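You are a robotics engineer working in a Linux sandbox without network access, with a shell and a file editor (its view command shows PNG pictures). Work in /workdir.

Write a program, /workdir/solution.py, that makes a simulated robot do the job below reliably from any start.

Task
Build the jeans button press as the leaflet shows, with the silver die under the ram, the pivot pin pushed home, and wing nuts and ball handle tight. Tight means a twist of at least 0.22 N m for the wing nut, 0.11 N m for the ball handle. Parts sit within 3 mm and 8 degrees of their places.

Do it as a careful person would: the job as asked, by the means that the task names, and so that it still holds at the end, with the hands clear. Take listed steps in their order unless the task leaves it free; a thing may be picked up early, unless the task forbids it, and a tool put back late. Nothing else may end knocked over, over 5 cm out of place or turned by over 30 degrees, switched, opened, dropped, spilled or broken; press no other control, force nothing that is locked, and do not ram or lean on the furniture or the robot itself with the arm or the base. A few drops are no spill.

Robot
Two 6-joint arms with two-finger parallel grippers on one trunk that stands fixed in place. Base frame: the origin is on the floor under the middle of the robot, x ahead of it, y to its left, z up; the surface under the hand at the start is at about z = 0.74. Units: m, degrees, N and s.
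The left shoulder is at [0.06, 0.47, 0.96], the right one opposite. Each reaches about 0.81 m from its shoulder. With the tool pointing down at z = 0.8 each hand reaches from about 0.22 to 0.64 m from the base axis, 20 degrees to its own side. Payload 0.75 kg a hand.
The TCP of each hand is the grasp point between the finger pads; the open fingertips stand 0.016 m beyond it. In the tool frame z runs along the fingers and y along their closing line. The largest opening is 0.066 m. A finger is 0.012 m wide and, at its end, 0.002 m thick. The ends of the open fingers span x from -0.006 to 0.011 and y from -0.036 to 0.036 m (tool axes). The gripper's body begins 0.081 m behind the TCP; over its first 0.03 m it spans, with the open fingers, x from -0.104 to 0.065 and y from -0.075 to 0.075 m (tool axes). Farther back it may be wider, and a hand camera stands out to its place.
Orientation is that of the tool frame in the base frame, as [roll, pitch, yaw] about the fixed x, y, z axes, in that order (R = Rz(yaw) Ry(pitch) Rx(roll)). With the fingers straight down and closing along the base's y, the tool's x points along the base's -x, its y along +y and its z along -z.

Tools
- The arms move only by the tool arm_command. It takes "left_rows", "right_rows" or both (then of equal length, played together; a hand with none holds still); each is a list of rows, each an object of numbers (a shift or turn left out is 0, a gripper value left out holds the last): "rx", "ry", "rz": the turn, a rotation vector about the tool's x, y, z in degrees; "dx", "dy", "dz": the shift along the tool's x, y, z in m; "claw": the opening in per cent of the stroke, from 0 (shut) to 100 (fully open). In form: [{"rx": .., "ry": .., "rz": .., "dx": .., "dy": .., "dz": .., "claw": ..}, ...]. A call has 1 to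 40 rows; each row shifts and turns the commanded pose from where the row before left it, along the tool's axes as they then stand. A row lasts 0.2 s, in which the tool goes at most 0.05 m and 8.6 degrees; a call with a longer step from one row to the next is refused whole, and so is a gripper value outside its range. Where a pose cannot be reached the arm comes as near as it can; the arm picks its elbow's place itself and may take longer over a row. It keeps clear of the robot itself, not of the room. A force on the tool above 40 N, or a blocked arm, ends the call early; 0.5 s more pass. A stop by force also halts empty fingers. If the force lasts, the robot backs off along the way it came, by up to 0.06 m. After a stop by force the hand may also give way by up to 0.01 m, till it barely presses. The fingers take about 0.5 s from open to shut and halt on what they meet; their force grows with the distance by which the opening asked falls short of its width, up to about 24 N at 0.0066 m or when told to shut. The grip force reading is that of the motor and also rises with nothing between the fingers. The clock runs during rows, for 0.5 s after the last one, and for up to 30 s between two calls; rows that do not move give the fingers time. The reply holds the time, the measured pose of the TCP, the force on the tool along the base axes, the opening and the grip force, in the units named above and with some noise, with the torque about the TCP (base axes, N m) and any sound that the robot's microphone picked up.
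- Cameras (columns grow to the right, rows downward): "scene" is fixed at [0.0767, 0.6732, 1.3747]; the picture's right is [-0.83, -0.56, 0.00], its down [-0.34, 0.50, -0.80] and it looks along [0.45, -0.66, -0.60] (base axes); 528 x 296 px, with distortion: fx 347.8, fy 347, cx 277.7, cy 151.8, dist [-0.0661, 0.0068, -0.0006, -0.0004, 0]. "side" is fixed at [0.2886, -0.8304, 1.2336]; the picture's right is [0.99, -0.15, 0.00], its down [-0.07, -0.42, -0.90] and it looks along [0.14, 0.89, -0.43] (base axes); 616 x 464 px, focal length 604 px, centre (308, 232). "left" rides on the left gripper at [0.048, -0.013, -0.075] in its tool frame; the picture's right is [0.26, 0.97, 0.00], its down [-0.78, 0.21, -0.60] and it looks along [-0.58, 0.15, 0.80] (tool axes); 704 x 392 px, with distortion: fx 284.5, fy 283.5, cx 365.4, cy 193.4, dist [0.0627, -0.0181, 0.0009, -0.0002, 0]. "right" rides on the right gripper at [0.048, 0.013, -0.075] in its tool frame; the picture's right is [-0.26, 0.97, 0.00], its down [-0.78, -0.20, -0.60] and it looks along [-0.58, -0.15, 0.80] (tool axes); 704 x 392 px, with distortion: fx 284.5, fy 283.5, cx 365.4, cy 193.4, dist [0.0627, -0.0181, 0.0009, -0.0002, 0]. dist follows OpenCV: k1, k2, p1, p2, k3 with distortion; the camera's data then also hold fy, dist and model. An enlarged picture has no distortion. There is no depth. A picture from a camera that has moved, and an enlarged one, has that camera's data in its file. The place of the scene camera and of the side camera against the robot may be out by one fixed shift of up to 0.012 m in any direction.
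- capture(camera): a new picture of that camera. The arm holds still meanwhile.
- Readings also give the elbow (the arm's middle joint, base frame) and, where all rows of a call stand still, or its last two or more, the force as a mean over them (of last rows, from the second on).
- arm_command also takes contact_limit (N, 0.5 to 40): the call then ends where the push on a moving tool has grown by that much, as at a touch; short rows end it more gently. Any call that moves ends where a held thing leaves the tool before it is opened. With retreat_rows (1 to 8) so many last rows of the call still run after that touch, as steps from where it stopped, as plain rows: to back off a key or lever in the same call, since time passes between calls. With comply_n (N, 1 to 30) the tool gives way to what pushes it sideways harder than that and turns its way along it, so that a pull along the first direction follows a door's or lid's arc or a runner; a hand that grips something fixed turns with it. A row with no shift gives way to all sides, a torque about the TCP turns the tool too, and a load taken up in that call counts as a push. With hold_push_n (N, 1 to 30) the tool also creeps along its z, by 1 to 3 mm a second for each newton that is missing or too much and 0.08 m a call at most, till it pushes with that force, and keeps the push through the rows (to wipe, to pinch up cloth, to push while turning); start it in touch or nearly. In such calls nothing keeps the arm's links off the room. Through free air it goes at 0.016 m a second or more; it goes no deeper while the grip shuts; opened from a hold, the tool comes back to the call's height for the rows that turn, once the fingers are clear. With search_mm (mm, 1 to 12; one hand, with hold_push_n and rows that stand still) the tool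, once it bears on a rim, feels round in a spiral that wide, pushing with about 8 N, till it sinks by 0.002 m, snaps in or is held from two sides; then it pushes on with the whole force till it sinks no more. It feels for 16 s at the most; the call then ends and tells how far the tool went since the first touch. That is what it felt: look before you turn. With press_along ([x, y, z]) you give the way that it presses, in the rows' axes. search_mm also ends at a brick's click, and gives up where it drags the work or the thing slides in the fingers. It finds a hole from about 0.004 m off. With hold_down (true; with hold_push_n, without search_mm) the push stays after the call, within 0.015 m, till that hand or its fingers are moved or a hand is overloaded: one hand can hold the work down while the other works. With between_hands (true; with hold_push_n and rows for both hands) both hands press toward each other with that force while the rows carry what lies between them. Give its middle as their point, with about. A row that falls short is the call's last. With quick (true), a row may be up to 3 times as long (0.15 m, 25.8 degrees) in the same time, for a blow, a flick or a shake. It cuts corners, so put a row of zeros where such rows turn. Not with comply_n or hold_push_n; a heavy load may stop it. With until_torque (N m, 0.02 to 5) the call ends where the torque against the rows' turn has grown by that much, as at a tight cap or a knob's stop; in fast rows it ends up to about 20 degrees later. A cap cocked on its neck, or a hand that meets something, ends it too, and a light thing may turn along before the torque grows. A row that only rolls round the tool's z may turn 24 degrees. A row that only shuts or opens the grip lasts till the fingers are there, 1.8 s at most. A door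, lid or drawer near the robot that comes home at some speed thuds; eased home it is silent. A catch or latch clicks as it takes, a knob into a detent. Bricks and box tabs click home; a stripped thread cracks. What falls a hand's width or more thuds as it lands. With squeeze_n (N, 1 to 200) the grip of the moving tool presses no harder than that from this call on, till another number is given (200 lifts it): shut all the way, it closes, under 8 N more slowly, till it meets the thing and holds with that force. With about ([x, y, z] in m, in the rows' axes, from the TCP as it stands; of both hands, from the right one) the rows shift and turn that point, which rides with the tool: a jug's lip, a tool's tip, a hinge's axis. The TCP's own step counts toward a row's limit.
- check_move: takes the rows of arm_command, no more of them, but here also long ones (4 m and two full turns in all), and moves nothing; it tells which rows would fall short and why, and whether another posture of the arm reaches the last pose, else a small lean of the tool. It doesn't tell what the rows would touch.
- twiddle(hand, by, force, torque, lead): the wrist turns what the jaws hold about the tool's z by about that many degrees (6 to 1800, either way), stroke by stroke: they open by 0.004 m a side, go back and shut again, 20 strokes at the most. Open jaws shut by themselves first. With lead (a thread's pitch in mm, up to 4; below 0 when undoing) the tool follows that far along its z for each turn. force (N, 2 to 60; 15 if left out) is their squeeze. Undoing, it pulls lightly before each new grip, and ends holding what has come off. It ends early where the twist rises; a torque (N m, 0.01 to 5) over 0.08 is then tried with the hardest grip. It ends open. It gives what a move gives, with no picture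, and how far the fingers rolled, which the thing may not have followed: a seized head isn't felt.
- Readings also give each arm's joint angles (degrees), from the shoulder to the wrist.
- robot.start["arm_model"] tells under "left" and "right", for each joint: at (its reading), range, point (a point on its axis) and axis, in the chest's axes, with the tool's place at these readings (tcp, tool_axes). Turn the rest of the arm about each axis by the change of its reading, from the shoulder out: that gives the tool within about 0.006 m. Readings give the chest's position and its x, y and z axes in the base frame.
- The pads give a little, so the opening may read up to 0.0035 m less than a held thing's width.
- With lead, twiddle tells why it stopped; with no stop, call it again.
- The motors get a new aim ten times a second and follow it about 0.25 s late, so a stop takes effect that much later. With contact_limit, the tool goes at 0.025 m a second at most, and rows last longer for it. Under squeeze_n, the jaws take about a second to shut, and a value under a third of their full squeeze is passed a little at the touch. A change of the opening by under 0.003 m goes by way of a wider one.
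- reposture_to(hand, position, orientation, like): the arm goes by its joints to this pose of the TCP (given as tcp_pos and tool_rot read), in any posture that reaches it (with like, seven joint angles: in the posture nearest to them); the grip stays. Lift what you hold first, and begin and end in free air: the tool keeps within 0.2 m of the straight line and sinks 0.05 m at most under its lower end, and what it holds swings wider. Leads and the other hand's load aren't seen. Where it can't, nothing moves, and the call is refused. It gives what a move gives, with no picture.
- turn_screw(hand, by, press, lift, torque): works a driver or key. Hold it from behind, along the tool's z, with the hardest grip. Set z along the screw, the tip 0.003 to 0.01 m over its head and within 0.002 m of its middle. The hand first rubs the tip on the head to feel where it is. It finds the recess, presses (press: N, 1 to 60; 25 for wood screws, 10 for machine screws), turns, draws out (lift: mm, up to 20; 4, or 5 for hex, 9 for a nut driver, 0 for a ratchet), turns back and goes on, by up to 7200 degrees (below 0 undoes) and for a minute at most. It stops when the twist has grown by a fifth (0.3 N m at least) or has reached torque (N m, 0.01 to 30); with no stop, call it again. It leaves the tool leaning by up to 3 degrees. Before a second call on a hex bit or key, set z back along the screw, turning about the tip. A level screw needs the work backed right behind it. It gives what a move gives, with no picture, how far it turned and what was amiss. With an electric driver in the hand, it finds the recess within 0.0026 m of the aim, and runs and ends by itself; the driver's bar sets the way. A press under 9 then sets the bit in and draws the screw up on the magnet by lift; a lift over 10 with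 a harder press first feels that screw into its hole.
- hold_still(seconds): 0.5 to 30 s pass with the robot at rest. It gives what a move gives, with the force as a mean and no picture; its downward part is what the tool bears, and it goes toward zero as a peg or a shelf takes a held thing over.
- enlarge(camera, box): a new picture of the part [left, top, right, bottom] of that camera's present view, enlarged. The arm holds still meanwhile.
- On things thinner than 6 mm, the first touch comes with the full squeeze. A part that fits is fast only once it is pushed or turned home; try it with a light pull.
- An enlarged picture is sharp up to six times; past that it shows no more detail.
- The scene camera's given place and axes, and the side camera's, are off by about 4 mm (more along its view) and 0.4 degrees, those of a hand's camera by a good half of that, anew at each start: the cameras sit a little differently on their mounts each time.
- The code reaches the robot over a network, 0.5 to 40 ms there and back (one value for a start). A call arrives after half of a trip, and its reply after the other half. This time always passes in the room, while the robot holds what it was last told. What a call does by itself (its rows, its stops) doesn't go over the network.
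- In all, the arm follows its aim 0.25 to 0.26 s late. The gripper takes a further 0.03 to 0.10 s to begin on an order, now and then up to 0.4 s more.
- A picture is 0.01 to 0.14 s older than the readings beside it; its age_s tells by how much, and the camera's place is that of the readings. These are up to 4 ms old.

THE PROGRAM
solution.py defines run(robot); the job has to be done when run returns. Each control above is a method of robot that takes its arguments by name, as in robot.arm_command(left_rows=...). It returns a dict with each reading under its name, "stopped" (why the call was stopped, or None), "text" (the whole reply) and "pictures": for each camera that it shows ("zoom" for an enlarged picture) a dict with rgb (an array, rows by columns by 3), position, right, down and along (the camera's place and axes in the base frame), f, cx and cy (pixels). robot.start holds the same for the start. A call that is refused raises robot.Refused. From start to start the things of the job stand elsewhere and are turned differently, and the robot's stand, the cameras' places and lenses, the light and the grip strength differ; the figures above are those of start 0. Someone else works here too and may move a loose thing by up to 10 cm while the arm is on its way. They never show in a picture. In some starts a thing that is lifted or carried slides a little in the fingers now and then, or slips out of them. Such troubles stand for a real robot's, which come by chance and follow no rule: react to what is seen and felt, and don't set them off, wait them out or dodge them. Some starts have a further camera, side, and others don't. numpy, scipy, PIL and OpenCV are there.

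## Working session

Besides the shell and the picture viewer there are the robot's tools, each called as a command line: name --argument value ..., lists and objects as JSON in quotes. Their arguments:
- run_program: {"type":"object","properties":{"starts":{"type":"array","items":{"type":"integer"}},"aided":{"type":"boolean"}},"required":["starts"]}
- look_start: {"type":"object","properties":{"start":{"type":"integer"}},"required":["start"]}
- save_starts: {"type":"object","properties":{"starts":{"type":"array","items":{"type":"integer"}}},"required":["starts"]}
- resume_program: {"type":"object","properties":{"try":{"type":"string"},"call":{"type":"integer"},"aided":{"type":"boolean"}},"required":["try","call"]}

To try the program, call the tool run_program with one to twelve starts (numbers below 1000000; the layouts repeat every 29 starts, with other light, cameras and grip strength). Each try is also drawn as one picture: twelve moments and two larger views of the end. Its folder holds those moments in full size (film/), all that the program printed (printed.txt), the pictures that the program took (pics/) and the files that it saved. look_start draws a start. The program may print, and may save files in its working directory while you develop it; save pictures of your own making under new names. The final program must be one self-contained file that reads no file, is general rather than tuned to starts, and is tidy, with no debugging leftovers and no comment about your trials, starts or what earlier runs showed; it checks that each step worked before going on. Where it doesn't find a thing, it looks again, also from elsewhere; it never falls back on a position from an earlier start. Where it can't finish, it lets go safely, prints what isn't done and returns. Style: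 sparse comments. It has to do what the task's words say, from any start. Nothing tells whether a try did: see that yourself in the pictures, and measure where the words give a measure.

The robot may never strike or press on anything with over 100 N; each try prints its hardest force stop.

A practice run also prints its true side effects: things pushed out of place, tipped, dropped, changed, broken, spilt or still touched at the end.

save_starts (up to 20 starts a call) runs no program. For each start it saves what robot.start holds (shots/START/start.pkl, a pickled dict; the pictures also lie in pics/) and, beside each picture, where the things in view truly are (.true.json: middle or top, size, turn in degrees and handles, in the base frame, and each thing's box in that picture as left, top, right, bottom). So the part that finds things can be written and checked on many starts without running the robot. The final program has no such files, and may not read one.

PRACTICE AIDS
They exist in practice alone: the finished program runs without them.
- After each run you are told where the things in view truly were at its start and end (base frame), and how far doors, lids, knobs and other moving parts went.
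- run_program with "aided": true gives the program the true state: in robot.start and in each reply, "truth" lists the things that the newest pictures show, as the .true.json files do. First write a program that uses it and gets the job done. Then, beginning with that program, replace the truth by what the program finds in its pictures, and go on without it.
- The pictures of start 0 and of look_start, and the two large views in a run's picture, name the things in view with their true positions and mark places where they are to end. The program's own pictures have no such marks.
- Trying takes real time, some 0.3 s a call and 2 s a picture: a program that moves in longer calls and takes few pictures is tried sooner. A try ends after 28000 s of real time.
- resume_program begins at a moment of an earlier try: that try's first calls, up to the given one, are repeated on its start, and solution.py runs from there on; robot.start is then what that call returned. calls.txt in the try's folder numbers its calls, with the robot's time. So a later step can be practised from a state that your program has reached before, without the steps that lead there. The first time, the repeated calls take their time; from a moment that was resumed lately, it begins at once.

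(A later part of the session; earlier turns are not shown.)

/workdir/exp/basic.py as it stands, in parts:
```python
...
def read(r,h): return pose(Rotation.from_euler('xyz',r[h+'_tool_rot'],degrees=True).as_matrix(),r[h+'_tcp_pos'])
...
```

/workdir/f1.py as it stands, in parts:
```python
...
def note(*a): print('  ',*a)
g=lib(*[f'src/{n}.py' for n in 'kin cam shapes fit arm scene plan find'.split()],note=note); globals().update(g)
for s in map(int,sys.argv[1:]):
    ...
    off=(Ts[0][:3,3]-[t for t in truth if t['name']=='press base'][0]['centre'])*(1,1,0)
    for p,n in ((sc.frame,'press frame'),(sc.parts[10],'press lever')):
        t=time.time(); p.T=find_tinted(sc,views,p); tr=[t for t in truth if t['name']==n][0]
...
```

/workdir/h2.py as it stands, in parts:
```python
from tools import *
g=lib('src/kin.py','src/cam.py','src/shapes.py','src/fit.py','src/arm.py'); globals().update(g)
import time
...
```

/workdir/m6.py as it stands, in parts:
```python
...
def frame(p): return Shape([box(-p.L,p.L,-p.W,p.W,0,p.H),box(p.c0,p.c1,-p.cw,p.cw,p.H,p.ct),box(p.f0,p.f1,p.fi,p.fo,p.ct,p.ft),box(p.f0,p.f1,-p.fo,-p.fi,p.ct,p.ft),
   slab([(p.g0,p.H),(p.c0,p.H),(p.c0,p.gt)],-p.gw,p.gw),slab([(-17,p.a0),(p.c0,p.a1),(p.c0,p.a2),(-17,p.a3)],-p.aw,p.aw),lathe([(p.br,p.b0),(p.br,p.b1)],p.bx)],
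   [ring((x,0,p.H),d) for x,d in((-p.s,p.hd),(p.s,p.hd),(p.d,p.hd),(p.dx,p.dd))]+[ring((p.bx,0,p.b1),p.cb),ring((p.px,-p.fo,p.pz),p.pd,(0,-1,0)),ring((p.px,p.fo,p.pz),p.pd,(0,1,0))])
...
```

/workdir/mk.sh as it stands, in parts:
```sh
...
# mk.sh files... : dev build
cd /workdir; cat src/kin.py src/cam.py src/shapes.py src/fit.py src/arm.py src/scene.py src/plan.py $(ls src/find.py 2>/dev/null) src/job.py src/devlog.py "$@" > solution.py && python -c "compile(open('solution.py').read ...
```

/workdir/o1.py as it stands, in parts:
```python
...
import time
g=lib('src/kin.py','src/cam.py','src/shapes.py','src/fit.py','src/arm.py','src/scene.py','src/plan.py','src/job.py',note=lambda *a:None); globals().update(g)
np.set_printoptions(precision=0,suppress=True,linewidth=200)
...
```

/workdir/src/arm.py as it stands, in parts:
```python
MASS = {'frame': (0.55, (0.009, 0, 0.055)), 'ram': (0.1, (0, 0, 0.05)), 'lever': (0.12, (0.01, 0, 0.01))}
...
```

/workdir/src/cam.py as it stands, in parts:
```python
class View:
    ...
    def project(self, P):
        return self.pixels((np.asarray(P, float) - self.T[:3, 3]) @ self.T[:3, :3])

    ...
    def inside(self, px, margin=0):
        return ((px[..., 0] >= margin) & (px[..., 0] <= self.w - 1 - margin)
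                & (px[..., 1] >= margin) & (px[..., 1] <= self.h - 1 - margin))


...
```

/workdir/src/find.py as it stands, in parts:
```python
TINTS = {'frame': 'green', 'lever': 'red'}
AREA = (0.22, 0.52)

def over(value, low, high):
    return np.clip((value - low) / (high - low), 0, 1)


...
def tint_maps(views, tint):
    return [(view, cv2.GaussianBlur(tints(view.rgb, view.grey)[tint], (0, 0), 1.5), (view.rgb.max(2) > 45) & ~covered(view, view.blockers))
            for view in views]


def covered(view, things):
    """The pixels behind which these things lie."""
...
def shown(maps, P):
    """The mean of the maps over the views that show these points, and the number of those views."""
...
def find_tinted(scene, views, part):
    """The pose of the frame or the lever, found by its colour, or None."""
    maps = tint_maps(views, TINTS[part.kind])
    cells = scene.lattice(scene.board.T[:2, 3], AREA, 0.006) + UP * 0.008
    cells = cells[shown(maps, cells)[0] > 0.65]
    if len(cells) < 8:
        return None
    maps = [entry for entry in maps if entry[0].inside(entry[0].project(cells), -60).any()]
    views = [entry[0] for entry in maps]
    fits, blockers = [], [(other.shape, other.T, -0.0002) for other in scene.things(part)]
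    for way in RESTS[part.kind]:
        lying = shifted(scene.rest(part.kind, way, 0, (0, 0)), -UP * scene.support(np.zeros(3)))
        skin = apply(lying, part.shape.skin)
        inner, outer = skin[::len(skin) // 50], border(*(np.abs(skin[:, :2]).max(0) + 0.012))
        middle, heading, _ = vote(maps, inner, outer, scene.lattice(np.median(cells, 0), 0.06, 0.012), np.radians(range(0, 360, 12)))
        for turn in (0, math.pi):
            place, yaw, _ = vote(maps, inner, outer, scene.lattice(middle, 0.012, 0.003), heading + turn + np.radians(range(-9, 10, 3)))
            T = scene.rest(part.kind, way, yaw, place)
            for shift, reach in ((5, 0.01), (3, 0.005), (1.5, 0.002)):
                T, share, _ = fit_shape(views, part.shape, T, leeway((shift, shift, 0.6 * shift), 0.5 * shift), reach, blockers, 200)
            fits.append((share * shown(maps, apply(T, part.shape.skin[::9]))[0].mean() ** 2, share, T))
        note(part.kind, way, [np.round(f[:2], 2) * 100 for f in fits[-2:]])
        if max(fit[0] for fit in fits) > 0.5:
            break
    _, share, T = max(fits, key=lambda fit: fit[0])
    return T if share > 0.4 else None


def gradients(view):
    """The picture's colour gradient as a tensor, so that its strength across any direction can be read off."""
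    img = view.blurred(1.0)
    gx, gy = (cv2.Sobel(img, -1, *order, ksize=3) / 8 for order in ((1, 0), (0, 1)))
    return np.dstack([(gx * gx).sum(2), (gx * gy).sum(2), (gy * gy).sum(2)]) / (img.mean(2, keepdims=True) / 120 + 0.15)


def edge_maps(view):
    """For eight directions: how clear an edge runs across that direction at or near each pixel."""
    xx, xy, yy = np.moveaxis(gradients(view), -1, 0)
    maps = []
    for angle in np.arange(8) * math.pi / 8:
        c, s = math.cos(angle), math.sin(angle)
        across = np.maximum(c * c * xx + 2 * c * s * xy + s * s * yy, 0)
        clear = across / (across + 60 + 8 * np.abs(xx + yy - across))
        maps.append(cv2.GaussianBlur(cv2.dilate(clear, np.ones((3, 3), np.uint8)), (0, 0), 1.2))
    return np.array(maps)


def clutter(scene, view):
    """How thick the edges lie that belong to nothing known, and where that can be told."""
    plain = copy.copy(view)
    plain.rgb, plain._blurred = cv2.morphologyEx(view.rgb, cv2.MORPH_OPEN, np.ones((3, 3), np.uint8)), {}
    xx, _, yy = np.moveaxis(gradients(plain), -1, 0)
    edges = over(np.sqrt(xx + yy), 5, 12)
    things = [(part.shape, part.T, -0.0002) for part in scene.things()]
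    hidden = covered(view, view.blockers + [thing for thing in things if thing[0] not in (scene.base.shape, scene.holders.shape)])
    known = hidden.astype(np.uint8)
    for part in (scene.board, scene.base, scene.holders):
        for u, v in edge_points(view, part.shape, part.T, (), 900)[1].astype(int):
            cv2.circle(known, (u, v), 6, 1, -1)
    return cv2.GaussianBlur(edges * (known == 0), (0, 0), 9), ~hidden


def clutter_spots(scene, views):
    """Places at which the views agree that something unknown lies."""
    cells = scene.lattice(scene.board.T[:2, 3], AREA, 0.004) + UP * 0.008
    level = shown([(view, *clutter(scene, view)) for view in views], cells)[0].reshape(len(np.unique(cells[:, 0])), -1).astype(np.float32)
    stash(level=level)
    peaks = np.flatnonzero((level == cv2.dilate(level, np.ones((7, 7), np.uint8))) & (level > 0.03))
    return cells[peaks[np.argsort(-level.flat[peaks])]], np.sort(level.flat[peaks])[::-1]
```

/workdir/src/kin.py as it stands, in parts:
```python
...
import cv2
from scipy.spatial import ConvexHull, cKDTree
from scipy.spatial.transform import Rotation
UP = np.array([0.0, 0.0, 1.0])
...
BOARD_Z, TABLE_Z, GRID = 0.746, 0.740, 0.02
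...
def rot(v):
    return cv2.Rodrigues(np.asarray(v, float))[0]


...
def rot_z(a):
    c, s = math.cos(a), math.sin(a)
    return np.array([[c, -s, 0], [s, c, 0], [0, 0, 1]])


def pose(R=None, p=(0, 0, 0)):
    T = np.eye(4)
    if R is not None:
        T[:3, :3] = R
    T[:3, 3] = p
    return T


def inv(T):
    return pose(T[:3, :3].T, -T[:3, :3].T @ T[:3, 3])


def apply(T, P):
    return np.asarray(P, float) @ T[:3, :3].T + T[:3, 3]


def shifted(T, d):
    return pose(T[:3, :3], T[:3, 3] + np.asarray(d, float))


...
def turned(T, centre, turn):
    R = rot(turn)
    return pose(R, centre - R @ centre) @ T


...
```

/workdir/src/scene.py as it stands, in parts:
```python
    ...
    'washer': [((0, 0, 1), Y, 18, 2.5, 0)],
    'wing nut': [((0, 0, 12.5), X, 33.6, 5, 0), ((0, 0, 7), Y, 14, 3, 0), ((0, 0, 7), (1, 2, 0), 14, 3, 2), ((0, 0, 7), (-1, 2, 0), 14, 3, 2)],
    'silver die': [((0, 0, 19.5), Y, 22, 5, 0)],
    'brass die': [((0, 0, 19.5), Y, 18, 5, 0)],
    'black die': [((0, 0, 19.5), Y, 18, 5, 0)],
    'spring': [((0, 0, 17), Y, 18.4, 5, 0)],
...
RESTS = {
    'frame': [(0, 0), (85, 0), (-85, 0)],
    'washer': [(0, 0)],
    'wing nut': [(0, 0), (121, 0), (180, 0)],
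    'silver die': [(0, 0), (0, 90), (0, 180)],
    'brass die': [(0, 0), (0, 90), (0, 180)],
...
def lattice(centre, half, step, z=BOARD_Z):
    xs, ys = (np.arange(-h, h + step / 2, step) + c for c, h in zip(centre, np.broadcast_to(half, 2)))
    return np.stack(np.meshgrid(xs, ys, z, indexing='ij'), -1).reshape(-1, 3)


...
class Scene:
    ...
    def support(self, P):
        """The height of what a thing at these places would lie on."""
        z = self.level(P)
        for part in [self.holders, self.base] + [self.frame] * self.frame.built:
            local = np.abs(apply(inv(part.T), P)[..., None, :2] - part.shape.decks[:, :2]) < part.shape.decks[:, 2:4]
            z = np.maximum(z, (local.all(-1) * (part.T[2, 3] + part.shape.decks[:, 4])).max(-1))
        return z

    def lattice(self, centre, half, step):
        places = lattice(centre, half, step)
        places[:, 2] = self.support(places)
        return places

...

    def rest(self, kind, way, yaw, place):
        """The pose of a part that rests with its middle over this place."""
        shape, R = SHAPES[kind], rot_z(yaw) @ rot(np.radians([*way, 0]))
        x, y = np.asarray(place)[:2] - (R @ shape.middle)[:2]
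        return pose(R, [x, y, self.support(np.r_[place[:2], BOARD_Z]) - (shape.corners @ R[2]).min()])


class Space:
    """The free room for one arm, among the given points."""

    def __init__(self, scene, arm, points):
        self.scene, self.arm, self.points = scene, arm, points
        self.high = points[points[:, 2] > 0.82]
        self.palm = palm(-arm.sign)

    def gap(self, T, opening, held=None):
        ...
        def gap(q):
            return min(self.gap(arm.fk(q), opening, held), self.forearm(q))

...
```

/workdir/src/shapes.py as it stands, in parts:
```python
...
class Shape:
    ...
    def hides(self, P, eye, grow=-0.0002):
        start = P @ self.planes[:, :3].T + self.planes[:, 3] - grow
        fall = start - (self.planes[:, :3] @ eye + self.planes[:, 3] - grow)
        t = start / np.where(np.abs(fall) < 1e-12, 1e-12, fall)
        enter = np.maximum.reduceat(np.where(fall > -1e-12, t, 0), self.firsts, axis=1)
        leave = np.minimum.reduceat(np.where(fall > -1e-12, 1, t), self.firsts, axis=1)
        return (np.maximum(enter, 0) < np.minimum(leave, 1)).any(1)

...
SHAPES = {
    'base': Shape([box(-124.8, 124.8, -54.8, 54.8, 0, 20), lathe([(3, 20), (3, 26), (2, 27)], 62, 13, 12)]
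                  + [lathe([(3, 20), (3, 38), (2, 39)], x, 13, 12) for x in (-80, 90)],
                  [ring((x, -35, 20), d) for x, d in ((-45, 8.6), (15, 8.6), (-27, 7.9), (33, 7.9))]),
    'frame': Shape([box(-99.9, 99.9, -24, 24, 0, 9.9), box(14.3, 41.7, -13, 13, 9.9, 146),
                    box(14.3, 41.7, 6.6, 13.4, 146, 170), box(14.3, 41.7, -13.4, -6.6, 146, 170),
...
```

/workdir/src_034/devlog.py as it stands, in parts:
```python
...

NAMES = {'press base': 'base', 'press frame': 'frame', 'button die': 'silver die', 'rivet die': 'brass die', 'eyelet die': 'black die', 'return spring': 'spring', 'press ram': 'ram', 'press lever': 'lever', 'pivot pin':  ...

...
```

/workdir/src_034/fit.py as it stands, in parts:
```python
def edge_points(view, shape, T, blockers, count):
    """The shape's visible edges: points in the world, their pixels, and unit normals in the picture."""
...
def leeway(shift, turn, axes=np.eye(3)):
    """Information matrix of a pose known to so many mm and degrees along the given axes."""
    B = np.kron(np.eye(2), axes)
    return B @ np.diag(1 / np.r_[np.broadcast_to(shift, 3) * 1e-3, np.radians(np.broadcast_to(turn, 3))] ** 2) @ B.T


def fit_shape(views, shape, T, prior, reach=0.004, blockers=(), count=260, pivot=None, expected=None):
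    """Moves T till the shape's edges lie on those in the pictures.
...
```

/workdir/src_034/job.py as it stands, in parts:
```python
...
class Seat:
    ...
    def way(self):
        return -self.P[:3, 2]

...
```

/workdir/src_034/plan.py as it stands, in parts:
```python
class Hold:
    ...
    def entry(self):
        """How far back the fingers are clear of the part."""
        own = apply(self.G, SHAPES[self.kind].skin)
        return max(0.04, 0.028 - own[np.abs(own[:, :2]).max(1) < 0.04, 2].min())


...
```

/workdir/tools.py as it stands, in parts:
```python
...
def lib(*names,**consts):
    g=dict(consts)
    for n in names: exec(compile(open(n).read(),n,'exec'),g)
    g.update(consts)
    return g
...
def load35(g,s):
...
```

View /workdir/tmp/m.png

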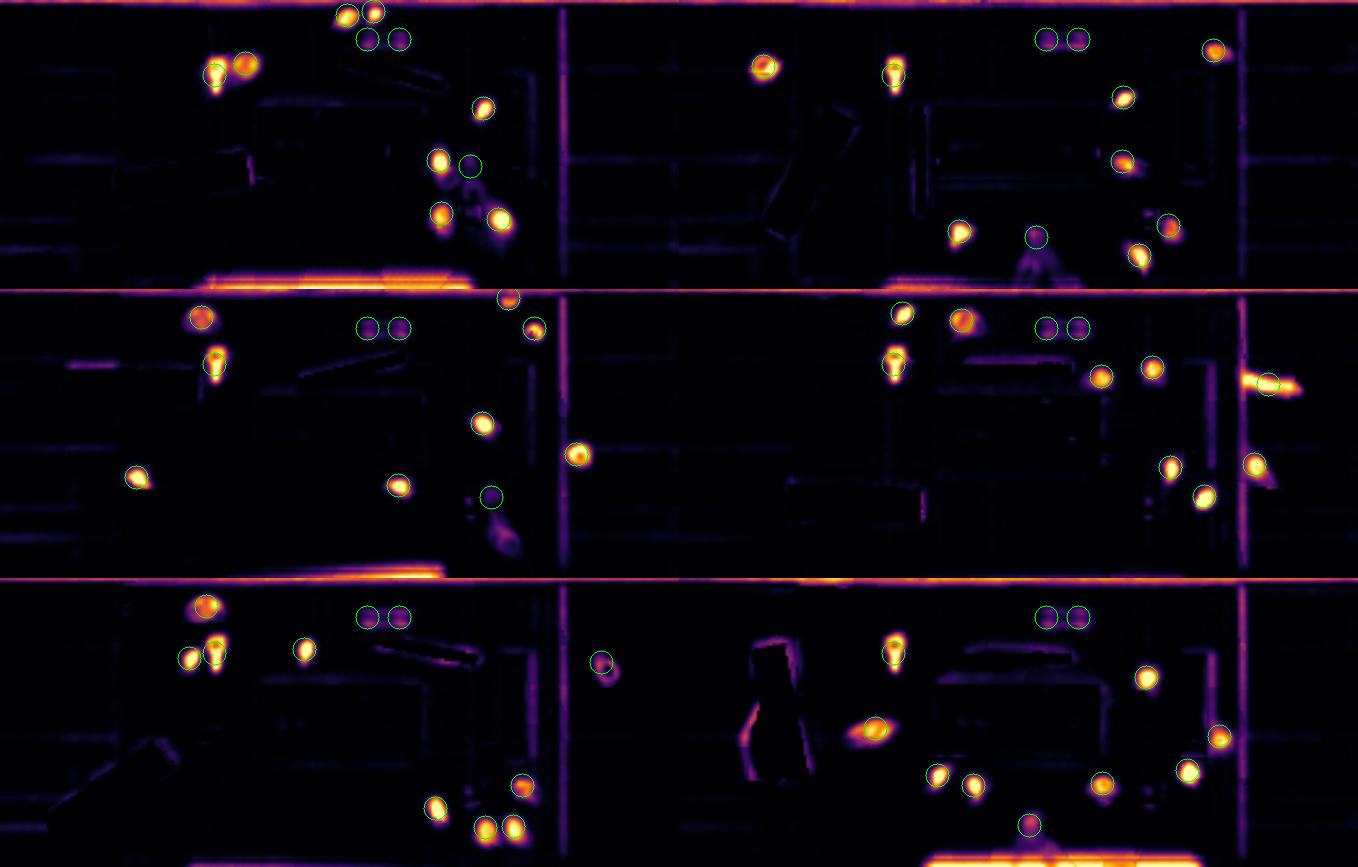

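```bash
cd /workdir && python - <<'E'
s=open('src/find.py').read()
a=s.index('def edge_maps')
s=s[:a]+'''def edge_maps(view):
    """For eight directions: how clear an edge runs across that direction at or near each pixel."""
    xx, xy, yy = np.moveaxis(gradients(view), -1, 0)
    maps = []
    for angle in np.arange(8) * math.pi / 8:
        c, s = math.cos(angle), math.sin(angle)
        across = np.maximum(c * c * xx + 2 * c * s * xy + s * s * yy, 0)
        clear = across / (across + 60 + 8 * np.abs(xx + yy - across))
        maps.append(cv2.GaussianBlur(cv2.dilate(clear, np.ones((4, 4), np.uint8)), (0, 0), 1.5))
    return np.array(maps)


def clutter(scene, view):
    """How thickly edges of more than one direction lie that belong to nothing known, and where that can be told."""
    plain = copy.copy(view)
    plain.rgb, plain._blurred = cv2.morphologyEx(view.rgb, cv2.MORPH_OPEN, np.ones((3, 3), np.uint8)), {}
    tensor = gradients(plain)
    power = tensor[..., 0] + tensor[..., 2] + 1e-6
    flat = [scene.board, scene.base, scene.holders] + [scene.frame] * scene.frame.built
    hidden = covered(view, view.blockers + [(part.shape, part.T, 0) for part in scene.things(*flat)])
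    known = hidden.astype(np.uint8)
    for part in flat:
        for u, v in edge_points(view, part.shape, part.T, (), 900)[1].astype(int):
            cv2.circle(known, (u, v), 4, 1, -1)
    weight = over(np.sqrt(power), 4, 11) * (known == 0) / power
    xx, xy, yy = np.moveaxis(cv2.GaussianBlur(tensor * weight[..., None], (0, 0), 9), -1, 0)
    return xx + yy - np.hypot(xx - yy, 2 * xy), ~hidden


def clutter_spots(scene, views):
    """Places at which the views agree that something unknown lies, or stands high, with that height."""
    maps, spots = [(view, *clutter(scene, view)) for view in views], []
    cells = scene.lattice(scene.board.T[:2, 3], AREA, 0.004)
    for height, most in ((0.008, 36), (0.08, 24)):
        level = shown(maps, cells + UP * height)[0].reshape(len(np.unique(cells[:, 0])), -1).astype(np.float32)
        peaks = np.flatnonzero((level == cv2.dilate(level, np.ones((7, 7), np.uint8))) & (level > 0.025))
        spots += [(cells[k], height, level.flat[k]) for k in peaks[np.argsort(-level.flat[peaks])][:most]]
        stash(**{'level%d' % (height * 100): level})
    return spots


class Search:
    """Finds small parts in enlarged pictures: their outlines are tried, in each way they can rest, wherever something lies."""

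    def __init__(self, scene, views):
        self.scene, self.views = scene, views
        self.edges = functools.lru_cache(None)(edge_maps)
        self.colours = {tint: [(view, values, ~covered(view, view.blockers)) for view, values, _ in tint_maps(views, tint)] for tint in ('black', 'brass')}

    def facing(self, point):
        """The views that show this point best."""
        things = [(part.shape, part.T, 0) for part in self.scene.things()]
        clear = [view for view in self.views if view.inside(view.project(point), 6) and not any(
            shape.hides(apply(inv(T), [point]), apply(inv(T), view.T[:3, 3]))[0] for shape, T, _ in view.blockers + things)]
        return sorted(clear, key=lambda view: np.linalg.norm(view.T[:3, 3] - point) + 0.1 * (not view.inside(view.project(point), 35)))[:4]

    def colour(self, tint, P, views):
        return shown([entry for entry in self.colours[tint] if entry[0] in views], P)[0].mean()

    def suits(self, kind, T, views):
        """Whether the colours there are those of the part."""
        core = apply(T, np.add(CORES.get(kind, (0, 0, 17)), lattice((0, 0), 3, 3, (-3, 3))) / 1000)
        black, brass = (self.colour(tint, core, views) for tint in ('black', 'brass'))
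        if kind in ('ball', 'black die'):
            return black > 0.45
        return brass > 0.4 if kind in ('brass die', 'pin') else black < 0.75 and (brass < 0.4 or kind == 'washer')

    def sweep(self, kind, way, spot, views):
        """The best match of the outline near the spot, and its pose."""
        shape, best = SHAPES[kind], (0, None)
        span = 0 if max(way) % 180 == 0 and kind != 'wing nut' else math.pi * (1 if max(way) % 180 == 0 or kind == 'spring' else 2)
        lying = self.scene.rest(kind, way, 0, spot, False)
        half = np.maximum(np.ptp(apply(lying, shape.corners), axis=0)[:2] / 2, 0.011)
        shifts = lattice((0, 0), half, 0.0025, 0)
        for yaw in np.arange(0, span + 1e-6, 0.0042 / half.max()):
            T, moves, total, count = turned(lying, spot, UP * yaw), shifts @ rot_z(yaw).T, 0, 25
            for view in views:
                P, _, normal = edge_points(view, shape, T, (), 50)
                px = np.clip(np.round(view.project(P + moves[:, None])), 0, (view.w - 1, view.h - 1)).astype(int)
                sector = np.round(np.arctan2(normal[:, 1], normal[:, 0]) * 8 / math.pi).astype(int) % 8
                total, count = total + self.edges(view)[sector, px[..., 1], px[..., 0]].sum(1), count + len(P)
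            if total.max() / count > best[0]:
                best = total.max() / count, shifted(T, moves[total.argmax()])
        return best

    def rate(self, kind, T):
        """Fits a part there; returns how much speaks for it, the share of its edges found, and its pose."""
        shape = SHAPES[kind]
        centre = apply(T, shape.middle)
        views = self.facing(centre + UP * 0.004)
        blockers = [(part.shape, part.T, 0.001 if part.shape.radius < 0.06 else -0.0002) for part in self.scene.things()]
        if not views or any(other.gap(apply(inv(U) @ T, shape.skin)).min() < -0.002 for other, U, _ in blockers):
            return -1, 0, T
        T, share, count = fit_shape(views, shape, T, leeway((2, 2, 0.5), (1.5, 1.5, 8)), 0.003, blockers, 120)
        return (share * count / (count + 20) - 0.3) * shape.radius ** 0.3 * 3 if self.suits(kind, T, views) else -1, share, T

    def find(self, parts):
        """Gives as many of these parts as can be found their poses."""
        options, kinds = [], {part.kind for part in parts}
        for spot, height, level in clutter_spots(self.scene, self.views):
            views, near = self.facing(spot + UP * height)[:3], lattice(spot, 0.012, 0.004, spot[2] + height)
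            tinted = {tint: self.colour(tint, near, views) > 0.04 for tint in self.colours}
            matches = [(*self.sweep(kind, way, spot, views), kind) for kind in kinds for way in RESTS[kind]
                       if views and tinted.get(HUES.get(kind), True) and (kind == 'ram' and way[1] != 86) == (height > 0.05)]
            matches = sorted((m for m in matches if m[0] > 0.25 and self.suits(m[2], m[1], views)), key=lambda m: -m[0])
            options += [(*self.rate(kind, T), kind) for _, T, kind in matches[:6]]
            stash(spot=(spot, height, level, [(m[2], m[0]) for m in matches]))
        while options:
            options.sort(key=lambda option: option[0])
            before, _, T, kind = options.pop()
            part = next((part for part in parts if part.kind == kind and part.T is None), None)
            if part and before > 0.12:
                score, share, T = self.rate(kind, T)
                if score < before - 0.03:
                    options.append((score, share, T, kind))
                else:
                    part.T = T
                    note('found', kind, part.centre * 1e3, score, share, [(o[3], round(o[0], 2)) for o in options[::-1] if np.linalg.norm(apply(o[2], SHAPES[o[3]].middle) - part.centre) < 0.03][:4])
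        stash(left=options)
'''
s=s.replace("AREA = (","""HUES = {'ball': 'black', 'black die': 'black', 'brass die': 'brass', 'pin': 'brass'}
CORES = {'washer': (0, 0, 1), 'wing nut': (0, 0, 5), 'ram': (0, 0, 80), 'pin': (0, 0, 41), 'ball': (0, 0, 21)}
AREA = (""")
open('src/find.py','w').write(s)
s=open('src/scene.py').read()
a,b=s.index("    def rest("),s.index("class Space")
s=s[:a]+'''    def rest(self, kind, way, yaw, place, lean=True):
        """The pose of a part that rests with its middle over this place; over an edge it leans."""
        shape, R = SHAPES[kind], rot_z(yaw) @ rot(np.radians([*way, 0]))
        x, y = np.asarray(place)[:2] - (R @ shape.middle)[:2]
        T = pose(R, [x, y, self.support(np.r_[place[:2], BOARD_Z]) - (shape.corners @ R[2]).min()])
        if lean and kind in MASS:
            P, centre = apply(T, shape.skin), apply(T, MASS[kind][1])
            P = P[P[:, 2] < P[:, 2].min() + 0.001]
            if np.ptp(self.support(P)) > 0.001:
                A = np.column_stack([np.ones(len(P)), np.cross(P - centre, UP)[:, :2]])
                rise, a, b = linprog([1, 0, 0], -A, P[:, 2] - self.support(P), bounds=[(None, None), (-0.2, 0.2), (-0.2, 0.2)]).x
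                T = shifted(turned(T, np.r_[centre[:2], P[:, 2].min()], (a, b, 0)), UP * rise)
        return T


'''+s[b:]
open('src/scene.py','w').write(s)
s=open('src/kin.py').read()
s=s.replace("from scipy.spatial import C","from scipy.optimize import linprog\nfrom scipy.spatial import C")
open('src/kin.py','w').write(s)
s=open('src/find.py').read()
s=s.replace("scene.rest(part.kind, way, 0, (0, 0))","scene.rest(part.kind, way, 0, (0, 0), False)").replace("> 0.5:\n            break","> 0.5 or max(fit[1] for fit in fits) > 0.68:\n            break")
open('src/find.py','w').write(s)
E
cat > f3.py <<'E'
from tools import *
import time
np.set_printoptions(precision=1,suppress=True,legacy='1.25')
V=os.environ.get('V')
NOTES=[]
def note(*a): NOTES.append(a)
ST={}; SP=[]
def stash(**k):
    ST.update(k)
    if 'spot' in k: SP.append(k['spot'])
g=lib(*[f'src/{n}.py' for n in 'kin cam shapes fit arm scene plan find'.split()],note=note,stash=stash); globals().update(g)
NAMES = {'press frame': 'frame', 'button die': 'silver die', 'rivet die': 'brass die', 'eyelet die': 'black die', 'return spring': 'spring', 'press ram': 'ram', 'press lever': 'lever', 'pivot pin': 'pin', 'ball handle': 'ball', 'washer': 'washer', 'wing nut': 'wing nut'}
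for s in map(int,sys.argv[1:]):
    arms,views,truth,sc=load35(g,s); t=time.time(); NOTES.clear(); SP.clear()
    for p in (sc.frame,sc.parts[10]): p.T=None
    for p in (sc.frame,sc.parts[10]): p.T=find_tinted(sc,views,p)
    t1=time.time()
    Search(sc,[v for v in views if not v.dist.any()]).find([p for p in sc.parts if p.T is None])
    print('START',s,len(SP),round(t1-t,1),round(time.time()-t1,1))
    for t_ in truth:
        k=NAMES.get(t_['name'])
        if not k: continue
        ps=[p for p in sc.parts if p.kind==k and p.T is not None]
        p=min(ps,key=lambda p:np.linalg.norm(p.centre-t_['centre']),default=None)
        d=p and (p.centre-t_['centre'])*1e3; tilt=p and np.degrees(np.arccos(np.clip(p.T[2,2],-1,1)))
        bad=p is None or np.linalg.norm(d)>2.5 or (k!='pin' and abs(tilt-t_['tilt'])>4)
        n=[n for n in NOTES if p and n[0]=='found' and np.allclose(n[2],p.centre*1e3)]
        if bad or V or (n and (n[0][3]<.25 or (n[0][5] and [o for o in n[0][5] if o[0]!=k and o[1]>n[0][3]-.12]))):
            print('  BAD' if bad else '   ok',k,d,p and round(tilt),t_['tilt'],n and (round(n[0][3],2),round(n[0][4],2),n[0][5]))
            if bad:
                for sp in SP:
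                    if np.linalg.norm((sp[0]-t_['centre'])[:2])<.025: print('      spot',(sp[0]-t_['centre'])*1e3,sp[1],round(sp[2],2),[(a,round(b,2)) for a,b in sp[3][:6]])
E
(V=1 python f3.py 5 6 7 8 9 10 > tmp/a.txt 2>&1 &  python f3.py 11 13 14 15 17 18 > tmp/b.txt 2>&1; wait); cat tmp/a.txt tmp/b.txt
```

```text
START 5 60 5.1 23.8
   ok frame [-0.5 -0.2 -0. ] 0 0 []
  BAD washer None None 0 []
      spot [ 3.6 -3.2 -9. ] 0.008 0.17 [('washer', 0.44), ('wing nut', 0.41), ('ram', 0.39), ('wing nut', 0.37), ('silver die', 0.37), ('spring', 0.35)]
  BAD washer None None 0 []
      spot [ 3.6 -1.2 -9. ] 0.008 0.18 [('washer', 0.5), ('wing nut', 0.42), ('ram', 0.39), ('silver die', 0.39), ('wing nut', 0.37), ('wing nut', 0.36)]
   ok silver die [-0.3  0.  -0.7] 0 0 (0.41, 0.81, [('spring', 0.1), ('silver die', 0.03), ('spring', 0.0), ('washer', -0.04)])
   ok brass die [ 0.  -0.1 -0.3] 90 90 (0.24, 0.62, [('washer', -0.09), ('brass die', -0.1), ('brass die', -0.12), ('ram', -1)])
   ok black die [-0.3 -0.  -0.4] 0 0 (0.38, 0.78, [('black die', -0.03), ('black die', -0.04), ('spring', -0.07), ('ball', -1)])
  BAD spring [ 0.1 -0.  -1. ] 4 0 (0.24, 0.64, [('washer', 0.17), ('black die', 0.11), ('wing nut', 0.06), ('silver die', 0.05)])
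      spot [  1.6   4.8 -13. ] 0.008 0.5 [('washer', 0.56), ('black die', 0.55), ('spring', 0.54), ('silver die', 0.49), ('wing nut', 0.48), ('wing nut', 0.46)]
      spot [-22.4   4.8 -13. ] 0.08 0.27 [('ram', 0.26)]
   ok ram [-0.2  0.1 -0.1] 0 0 (0.42, 0.7, [])
   ok lever [-0.4  0.5  0.2] 1 0 []
   ok pin [-0.3  0.4 -0.7] 89 90 (0.29, 0.62, [('pin', 0.29), ('ram', 0.04), ('ram', 0.04), ('brass die', -0.01)])
   ok wing nut [-0.3  0.  -0. ] 1 0 (0.32, 0.68, [('washer', -0.02), ('wing nut', -0.03), ('wing nut', -0.08), ('silver die', -0.09)])
   ok wing nut [-0.2 -0.1 -0.2] 0 0 (0.3, 0.66, [('washer', -0.02), ('wing nut', -0.02), ('wing nut', -0.09), ('silver die', -0.09)])
  BAD ball None None 0 []
      spot [  1.6  10.8 -17. ] 0.008 0.3 [('silver die', 0.39), ('spring', 0.35), ('spring', 0.34), ('silver die', 0.32), ('silver die', 0.32), ('washer', 0.32)]
      spot [ -2.4  -9.2 -17. ] 0.008 0.3 [('silver die', 0.38), ('spring', 0.34), ('silver die', 0.32), ('spring', 0.31), ('silver die', 0.31), ('wing nut', 0.31)]
      spot [  1.6  -5.2 -17. ] 0.08 0.25 [('ram', 0.29), ('ram', 0.29)]
START 6 60 5.7 22.2
   ok frame [-0.2  0.2  0.1] 0 0 []
  BAD washer None None 0 []
      spot [ 3.6 -3.2 -9. ] 0.008 0.15 [('washer', 0.47), ('wing nut', 0.38), ('ram', 0.37), ('spring', 0.36), ('silver die', 0.36), ('wing nut', 0.34)]
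  BAD washer None None 0 []
      spot [ 3.6 -1.2 -9. ] 0.008 0.16 [('washer', 0.46), ('wing nut', 0.4), ('wing nut', 0.39), ('ram', 0.39), ('silver die', 0.38), ('spring', 0.35)]
  BAD silver die None None 90 []
      spot [ -0.4  -3.2 -11. ] 0.008 0.31 [('silver die', 0.3), ('spring', 0.27), ('spring', 0.27), ('washer', 0.26), ('silver die', 0.26)]
      spot [ -0.4  16.8 -11. ] 0.008 0.23 [('spring', 0.28), ('washer', 0.27), ('silver die', 0.27), ('spring', 0.25)]
   ok brass die [-0.1 -0.2 -0.5] 0 0 (0.35, 0.76, [('washer', 0.14), ('brass die', 0.1), ('pin', -0.03), ('brass die', -0.05)])
   ok black die [ 0.3  0.1 -0.7] 2 0 (0.29, 0.68, [('black die', 0.03), ('spring', -0.04), ('black die', -0.05), ('ball', -0.06)])
   ok spring [-0.4 -0.8 -0.4] 1 0 (0.24, 0.63, [('washer', 0.11), ('silver die', 0.08), ('silver die', 0.05), ('silver die', 0.03)])
  BAD ram None None 0 []
      spot [ -2.4   2.8 -43. ] 0.008 0.14 [('ram', 0.27), ('washer', 0.26)]
   ok lever [ 0.2  0.  -0.6] 1 0 []
   ok pin [-0.3  0.4 -0.6] 89 90 (0.34, 0.66, [('pin', 0.34), ('ram', 0.04), ('brass die', 0.04), ('ram', 0.03)])
   ok wing nut [-0.1  0.1 -0.7] 1 0 (0.29, 0.65, [('wing nut', 0.04), ('washer', -0.03), ('silver die', -0.06), ('silver die', -0.1)])
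   ok wing nut [-0.6  0.1 -0.4] 1 0 (0.22, 0.58, [('wing nut', 0.01), ('washer', 0.0), ('wing nut', 0.0), ('spring', -0.03)])
  BAD ball None None 0 []
      spot [  5.6   8.8 -17. ] 0.008 0.29 [('silver die', 0.34), ('spring', 0.32), ('black die', 0.31), ('wing nut', 0.31), ('silver die', 0.3), ('spring', 0.3)]
      spot [ -2.4  -7.2 -17. ] 0.008 0.24 [('silver die', 0.32), ('wing nut', 0.29), ('silver die', 0.29), ('spring', 0.29), ('silver die', 0.29), ('washer', 0.28)]
      spot [-22.4   4.8 -17. ] 0.08 0.37 [('ram', 0.35)]
START 7 60 5.1 20.0
   ok frame [-0.9  0.9  0.1] 0 0 []
  BAD washer None None 0 []
      spot [ 3.5  1.  -9. ] 0.008 0.18 [('washer', 0.48), ('spring', 0.42), ('silver die', 0.39), ('wing nut', 0.39), ('ram', 0.39), ('wing nut', 0.37)]
   ok silver die [-0.1  0.1 -0.7] 1 0 (0.4, 0.8, [('spring', 0.09), ('silver die', 0.03), ('washer', -0.05), ('spring', -0.07)])
   ok brass die [-0.4  0.4 -0.6] 1 0 (0.39, 0.83, [('spring', 0.15), ('washer', -0.0), ('brass die', -0.03), ('wing nut', -0.09)])
   ok black die [-0.3  0.  -0.3] 0 0 (0.3, 0.73, [('washer', 0.02), ('black die', -0.07), ('wing nut', -0.09), ('black die', -0.11)])
   ok spring [-2.  -0.4 -0.6] 1 0 (0.2, 0.66, [('washer', 0.13), ('silver die', 0.13), ('silver die', 0.11), ('wing nut', 0.01)])
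   ok ram [-0.3  0.  -0. ] 0 0 (0.41, 0.68, [('ram', -0.06)])
   ok lever [-0.4  0.4 -0. ] 1 0 []
   ok pin [-0.4  0.5 -0.3] 89 90 (0.32, 0.65, [('pin', 0.31), ('spring', 0.09), ('brass die', 0.07), ('brass die', 0.05)])
   ok wing nut [-0.2 -0.1 -0.3] 1 0 (0.31, 0.67, [('wing nut', 0.02), ('spring', 0.01), ('washer', -0.01), ('silver die', -0.02)])
   ok wing nut [-0.5  0.1 -0.4] 0 0 (0.25, 0.62, [('spring', 0.07), ('wing nut', 0.01), ('wing nut', -0.01), ('washer', -0.02)])
  BAD ball None None 180 []
      spot [  1.5  10.  -17. ] 0.008 0.52 [('wing nut', 0.35), ('silver die', 0.34), ('silver die', 0.32), ('washer', 0.32), ('black die', 0.32), ('silver die', 0.31)]
  BAD washer None None 0 []
      spot [ 3.5 -1.  -9. ] 0.008 0.19 [('washer', 0.49), ('wing nut', 0.41), ('silver die', 0.41), ('ram', 0.41), ('wing nut', 0.4), ('spring', 0.37)]
START 8 60 6.1 22.1
   ok frame [-0.  -0.5 -0.3] 3 3 []
  BAD washer None None 0 []
      spot [ 3.6 -3.2 -9. ] 0.008 0.19 [('washer', 0.5), ('spring', 0.39), ('wing nut', 0.38), ('silver die', 0.38), ('ram', 0.37), ('wing nut', 0.36)]
  BAD washer None None 0 []
      spot [ 3.6 -1.2 -9. ] 0.008 0.19 [('washer', 0.48), ('wing nut', 0.42), ('wing nut', 0.41), ('ram', 0.39), ('silver die', 0.39), ('spring', 0.37)]
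   ok silver die [-0.3 -0.  -0.6] 1 0 (0.35, 0.74, [('spring', 0.15), ('silver die', 0.05), ('silver die', -0.02), ('washer', -0.04)])
   ok brass die [-0.4  0.  -0.4] 1 0 (0.37, 0.77, [('brass die', 0.03), ('washer', 0.0), ('brass die', -0.07), ('pin', -0.08)])
   ok black die [-0.1 -0.  -0.4] 1 0 (0.31, 0.71, [('black die', -0.01), ('ball', -0.04), ('spring', -0.06), ('black die', -0.07)])
   ok spring [ 0.6  0.1 -1.2] 3 0 (0.27, 0.64, [('washer', 0.06), ('silver die', 0.03), ('wing nut', 0.02), ('silver die', 0.01)])
   ok ram [-1.3 -0.2  0.6] 1 0 (0.37, 0.69, [])
   ok lever [-0.2  0.1 -0.3] 0 0 []
   ok pin [-0.4  0.1 -0.5] 89 90 (0.32, 0.66, [('pin', 0.32), ('spring', 0.13), ('spring', 0.09), ('brass die', 0.06)])
   ok wing nut [-0.4  0.1 -0.4] 1 0 (0.22, 0.6, [('wing nut', -0.01), ('washer', -0.03), ('silver die', -0.07), ('wing nut', -0.08)])
   ok wing nut [-0.3 -0.  -0.7] 1 0 (0.24, 0.59, [('wing nut', -0.03), ('wing nut', -0.05), ('washer', -0.06), ('spring', -0.06)])
  BAD ball None None 69 []
      spot [ -2.4 -12.2 -15. ] 0.008 0.4 [('wing nut', 0.35), ('washer', 0.3), ('silver die', 0.28), ('silver die', 0.28), ('spring', 0.27), ('black die', 0.26)]
      spot [-18.4  11.8 -15. ] 0.08 0.37 [('ram', 0.3)]
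START 9 60 5.2 27.4
   ok frame [-0.2  0.5 -0.2] 0 0 []
  BAD washer None None 0 []
      spot [ 3.7 -3.  -9. ] 0.008 0.2 [('washer', 0.46), ('silver die', 0.43), ('spring', 0.41), ('wing nut', 0.4), ('ram', 0.4), ('wing nut', 0.4)]
  BAD washer None None 0 []
      spot [ 3.7 -1.  -9. ] 0.008 0.2 [('washer', 0.48), ('wing nut', 0.44), ('ram', 0.41), ('silver die', 0.41), ('wing nut', 0.4), ('spring', 0.39)]
   ok silver die [-0.1 -0.2 -0.4] 0 0 (0.27, 0.75, [('silver die', 0.11), ('spring', 0.06), ('washer', 0.05), ('spring', -0.03)])
   ok brass die [-0.1 -0.2 -0.2] 0 0 (0.36, 0.79, [('brass die', 0.08), ('washer', 0.05), ('brass die', -0.03), ('pin', -0.04)])
   ok black die [-0.2 -0.5 -0. ] 90 90 (0.34, 0.73, [('black die', 0.34), ('black die', -0.06), ('black die', -0.07), ('ball', -0.07)])
  BAD spring [ 0.1 -0.1 -0.9] 5 0 (0.25, 0.62, [('black die', 0.13), ('washer', 0.11), ('silver die', 0.06), ('black die', -1)])
      spot [  1.7   6.  -13. ] 0.008 0.45 [('black die', 0.71), ('washer', 0.68), ('spring', 0.64), ('black die', 0.62), ('black die', 0.54), ('silver die', 0.52)]
      spot [-14.3  -6.  -13. ] 0.08 0.34 [('ram', 0.35), ('ram', 0.29)]
  BAD ram [ 124.7 -120.9  -40.3] 86 0 (0.17, 0.49, [('spring', 0.06), ('wing nut', -0.03)])
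      spot [ -5.3   4.  -43. ] 0.008 0.11 [('spring', 0.3), ('washer', 0.29), ('silver die', 0.26), ('wing nut', 0.26), ('ram', 0.26), ('silver die', 0.26)]
   ok lever [0.1 0.  0. ] 1 0 []
   ok pin [-0.2  0.3 -0.2] 89 90 (0.35, 0.68, [('pin', 0.35), ('brass die', 0.03), ('silver die', -0.01), ('brass die', -0.01)])
   ok wing nut [-0.2  0.2 -0.4] 1 0 (0.27, 0.63, [('wing nut', -0.02), ('washer', -0.05), ('wing nut', -0.06), ('silver die', -0.1)])
   ok wing nut [-0.2  0.1 -0.3] 1 0 (0.26, 0.63, [('washer', 0.0), ('wing nut', -0.0), ('wing nut', -0.05), ('silver die', -0.07)])
  BAD ball None None 0 []
      spot [ -7.3 -14.  -17. ] 0.008 0.22 [('silver die', 0.35), ('spring', 0.33), ('silver die', 0.33), ('spring', 0.31), ('washer', 0.31), ('silver die', 0.3)]
      spot [ -3.3  10.  -17. ] 0.008 0.2 [('silver die', 0.37), ('silver die', 0.33), ('washer', 0.33), ('spring', 0.32), ('spring', 0.32), ('black die', 0.31)]
START 10 60 5.2 22.3
   ok frame [-0.8 -0.3  0. ] 0 0 []
  BAD washer None None 0 []
      spot [  3.7 -11.4  -9. ] 0.008 0.16 [('washer', 0.43), ('wing nut', 0.38), ('silver die', 0.38), ('spring', 0.37), ('ram', 0.37), ('wing nut', 0.36)]
  BAD washer None None 0 []
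      spot [ 3.7 -1.4 -9. ] 0.008 0.17 [('washer', 0.46), ('ram', 0.41), ('wing nut', 0.4), ('wing nut', 0.39), ('silver die', 0.36), ('spring', 0.36)]
   ok silver die [-0.4 -0.6 -0. ] 1 0 (0.29, 0.7, [('spring', 0.11), ('silver die', -0.03), ('washer', -0.04), ('spring', -0.05)])
   ok brass die [-0.1 -0.5 -0.5] 1 0 (0.32, 0.72, [('brass die', 0.0), ('washer', -0.01), ('brass die', -0.08), ('pin', -0.12)])
   ok black die [-0.  -0.5 -0.3] 1 0 (0.31, 0.72, [('black die', 0.05), ('silver die', 0.02), ('spring', 0.01), ('spring', 0.0)])
   ok spring [-0.3 -0.5  0.6] 1 0 (0.2, 0.57, [('washer', 0.05), ('silver die', 0.02), ('silver die', 0.02), ('silver die', -0.03)])
   ok ram [-0.4 -0.2  0.1] 0 0 (0.39, 0.67, [])
   ok lever [ 0.2 -0.1 -1. ] 1 0 []
   ok pin [-0.2 -0.3 -0.3] 90 90 (0.34, 0.67, [('pin', 0.34), ('brass die', 0.08), ('ram', 0.05), ('brass die', 0.03)])
   ok wing nut [-0.2 -0.6  0.2] 0 0 (0.22, 0.57, [('wing nut', -0.03), ('washer', -0.05), ('wing nut', -0.1), ('silver die', -0.11)])
   ok wing nut [-0.2 -0.1 -0.5] 0 0 (0.27, 0.64, [('spring', 0.22), ('wing nut', 0.07), ('washer', -0.01), ('silver die', -0.04)])
  BAD ball None None 0 []
      spot [  5.7   5.6 -17. ] 0.008 0.33 [('silver die', 0.33), ('washer', 0.32), ('wing nut', 0.31), ('silver die', 0.3), ('silver die', 0.3), ('spring', 0.28)]
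      spot [-10.3  21.6 -17. ] 0.08 0.33 [('ram', 0.34)]
START 11 58 5.8 25.8
  BAD washer None None 0 []
      spot [ 3.6 -3.4 -9. ] 0.008 0.18 [('washer', 0.43), ('ram', 0.4), ('wing nut', 0.39), ('wing nut', 0.39), ('spring', 0.37), ('silver die', 0.37)]
  BAD washer None None 0 []
      spot [ 3.6 -1.4 -9. ] 0.008 0.19 [('washer', 0.54), ('silver die', 0.39), ('wing nut', 0.39), ('wing nut', 0.37), ('spring', 0.37), ('ram', 0.37)]
  BAD spring [-319.7  271.8   -9.7] 94 0 (0.26, 0.67, [('ram', 0.07), ('wing nut', 0.05)])
      spot [  5.6  -2.4 -13. ] 0.008 0.39 [('washer', 0.56), ('spring', 0.54), ('silver die', 0.53), ('silver die', 0.49), ('wing nut', 0.47), ('spring', 0.47)]
  BAD ram [ 381.4 -396.6  -40.7] 87 0 (0.14, 0.44, [('silver die', -0.03), ('spring', -0.04), ('wing nut', -0.09), ('washer', -0.1)])
      spot [  1.6  -8.4 -43. ] 0.008 0.12 []
      spot [-10.4  19.6 -43. ] 0.008 0.1 [('spring', 0.27), ('ram', 0.26)]
  BAD ball None None 0 []
      spot [ -5.4  14.6 -17. ] 0.008 0.24 [('silver die', 0.35), ('spring', 0.31), ('silver die', 0.3), ('wing nut', 0.3), ('spring', 0.3), ('silver die', 0.29)]
      spot [ -5.4 -13.4 -17. ] 0.008 0.14 [('washer', 0.33), ('silver die', 0.33), ('spring', 0.3), ('black die', 0.28), ('spring', 0.28), ('silver die', 0.27)]
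START 13 60 6.3 24.7
  BAD washer None None 0 []
      spot [ 3.7 -3.1 -9. ] 0.008 0.2 [('washer', 0.43), ('wing nut', 0.39), ('wing nut', 0.39), ('ram', 0.38), ('silver die', 0.38), ('spring', 0.36)]
  BAD washer None None 0 []
      spot [ 3.7 -1.1 -9. ] 0.008 0.18 [('washer', 0.47), ('wing nut', 0.43), ('wing nut', 0.41), ('silver die', 0.38), ('ram', 0.37), ('spring', 0.35)]
   ok spring [-0.1 -0.8 -0.8] 1 0 (0.23, 0.64, [('washer', 0.19), ('black die', 0.16), ('black die', 0.13), ('silver die', 0.06)])
   ok wing nut [-0.2  0.1 -0.1] 0 0 (0.22, 0.57, [('washer', -0.02), ('wing nut', -0.06), ('silver die', -0.07), ('wing nut', -0.11)])
   ok wing nut [-0.1  0.1 -0.6] 0 0 (0.2, 0.55, [('wing nut', -0.01), ('washer', -0.04), ('spring', -0.08), ('silver die', -0.1)])
  BAD ball None None 0 []
      spot [ -4.3  -7.1 -17. ] 0.008 0.25 [('silver die', 0.38), ('silver die', 0.34), ('washer', 0.33), ('spring', 0.33), ('spring', 0.33), ('silver die', 0.31)]
      spot [  3.7   8.9 -17. ] 0.008 0.24 [('silver die', 0.42), ('washer', 0.36), ('silver die', 0.35), ('spring', 0.34), ('spring', 0.34), ('black die', 0.33)]
      spot [-16.3   4.9 -17. ] 0.08 0.33 [('ram', 0.27)]
START 14 60 4.0 22.3
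  BAD washer None None 0 []
      spot [ 3.4 -3.3 -9. ] 0.008 0.19 [('washer', 0.5), ('spring', 0.4), ('wing nut', 0.4), ('silver die', 0.39), ('wing nut', 0.38), ('ram', 0.38)]
  BAD washer None None 0 []
      spot [ 3.4 -1.3 -9. ] 0.008 0.2 [('washer', 0.48), ('wing nut', 0.42), ('wing nut', 0.41), ('silver die', 0.4), ('spring', 0.39), ('ram', 0.39)]
      spot [-0.6 22.7 -1. ] 0.08 0.21 []
   ok spring [ 1.2  0.4 -0.5] 1 0 (0.17, 0.61, [('spring', 0.15), ('washer', 0.12), ('silver die', 0.08), ('silver die', 0.02)])
  BAD ram [-126.  -103.8  -33.8] 86 0 (0.15, 0.49, [])
      spot [  2.4  -5.3 -43. ] 0.008 0.15 [('spring', 0.27), ('spring', 0.26), ('washer', 0.26)]
  BAD ball None None 0 []
      spot [  0.4   9.7 -17. ] 0.008 0.29 [('silver die', 0.38), ('spring', 0.35), ('washer', 0.33), ('silver die', 0.33), ('silver die', 0.33), ('spring', 0.33)]
      spot [ -7.6 -18.3 -17. ] 0.008 0.2 [('silver die', 0.31), ('silver die', 0.31), ('silver die', 0.31), ('spring', 0.31), ('wing nut', 0.3), ('spring', 0.3)]
      spot [ 12.4   9.7 -17. ] 0.08 0.22 [('ram', 0.3)]
START 15 60 4.5 22.0
  BAD washer None None 0 []
      spot [ 3.5  0.8 -9. ] 0.008 0.17 [('washer', 0.46), ('spring', 0.4), ('wing nut', 0.4), ('silver die', 0.39), ('wing nut', 0.39), ('ram', 0.37)]
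  BAD washer None None 0 []
      spot [ 3.5  2.8 -9. ] 0.008 0.16 [('washer', 0.45), ('wing nut', 0.39), ('ram', 0.38), ('wing nut', 0.38), ('silver die', 0.38), ('spring', 0.36)]
   ok wing nut [-0.1 -0.3 -0. ] 119 121 (0.18, 0.56, [('washer', -0.0), ('silver die', -0.0), ('silver die', -0.04), ('wing nut', -0.1)])
   ok wing nut [-0.4 -0.1 -0.2] 0 0 (0.24, 0.59, [('wing nut', -0.05), ('washer', -0.06), ('wing nut', -0.13), ('silver die', -0.14)])
  BAD ball None None 0 []
      spot [  0.5   8.8 -17. ] 0.008 0.28 [('silver die', 0.41), ('silver die', 0.33), ('silver die', 0.33), ('spring', 0.33), ('spring', 0.32), ('washer', 0.31)]
START 17 60 6.5 29.6
  BAD washer None None 0 []
      spot [ 3.5  0.9 -9. ] 0.008 0.17 [('washer', 0.46), ('wing nut', 0.41), ('ram', 0.4), ('silver die', 0.39), ('spring', 0.39), ('wing nut', 0.38)]
      spot [ -0.5 -23.1  -1. ] 0.08 0.24 [('ram', 0.34), ('ram', 0.3)]
  BAD washer None None 0 []
      spot [ 3.5 -1.1 -9. ] 0.008 0.2 [('washer', 0.47), ('wing nut', 0.42), ('wing nut', 0.4), ('ram', 0.39), ('silver die', 0.38), ('spring', 0.36)]
   ok brass die [-0.7 -0.1 -0.4] 90 90 (0.2, 0.57, [('washer', -0.04), ('pin', -0.08), ('brass die', -0.08), ('brass die', -0.13)])
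  BAD ball None None 0 []
      spot [  0.5  -7.1 -17. ] 0.008 0.34 [('washer', 0.42), ('silver die', 0.41), ('black die', 0.39), ('wing nut', 0.36), ('spring', 0.36), ('spring', 0.35)]
      spot [-23.5   0.9 -17. ] 0.08 0.43 [('ram', 0.29)]
START 18 60 4.4 27.1
  BAD washer None None 0 []
      spot [ 3.9 -7.1 -9. ] 0.008 0.2 [('washer', 0.49), ('wing nut', 0.4), ('spring', 0.39), ('silver die', 0.39), ('wing nut', 0.39), ('ram', 0.38)]
  BAD washer None None 0 []
      spot [ 3.9 -1.1 -9. ] 0.008 0.2 [('washer', 0.49), ('wing nut', 0.42), ('wing nut', 0.41), ('ram', 0.38), ('silver die', 0.38), ('spring', 0.37)]
  BAD brass die [ 9.   0.6 -0.3] 180 0 (0.27, 0.78, [('brass die', 0.24), ('brass die', 0.07), ('washer', 0.02), ('wing nut', -1)])
      spot [  4.9   3.9 -13. ] 0.008 0.33 [('brass die', 0.42), ('brass die', 0.39), ('pin', 0.35), ('brass die', 0.34), ('washer', 0.32), ('wing nut', 0.31)]
   ok spring [ 0.2 -0.1 -1.3] 2 0 (0.3, 0.7, [('black die', 0.24), ('washer', 0.12), ('black die', 0.1), ('silver die', 0.02)])
  BAD ball None None 0 []
      spot [ -9.1   8.9 -17. ] 0.008 0.24 [('silver die', 0.37), ('washer', 0.34), ('spring', 0.31), ('silver die', 0.3), ('wing nut', 0.3), ('silver die', 0.3)]
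      spot [ -5.1 -23.1 -17. ] 0.008 0.22 [('wing nut', 0.29), ('silver die', 0.29), ('spring', 0.28), ('ram', 0.25), ('silver die', 0.25)]
```

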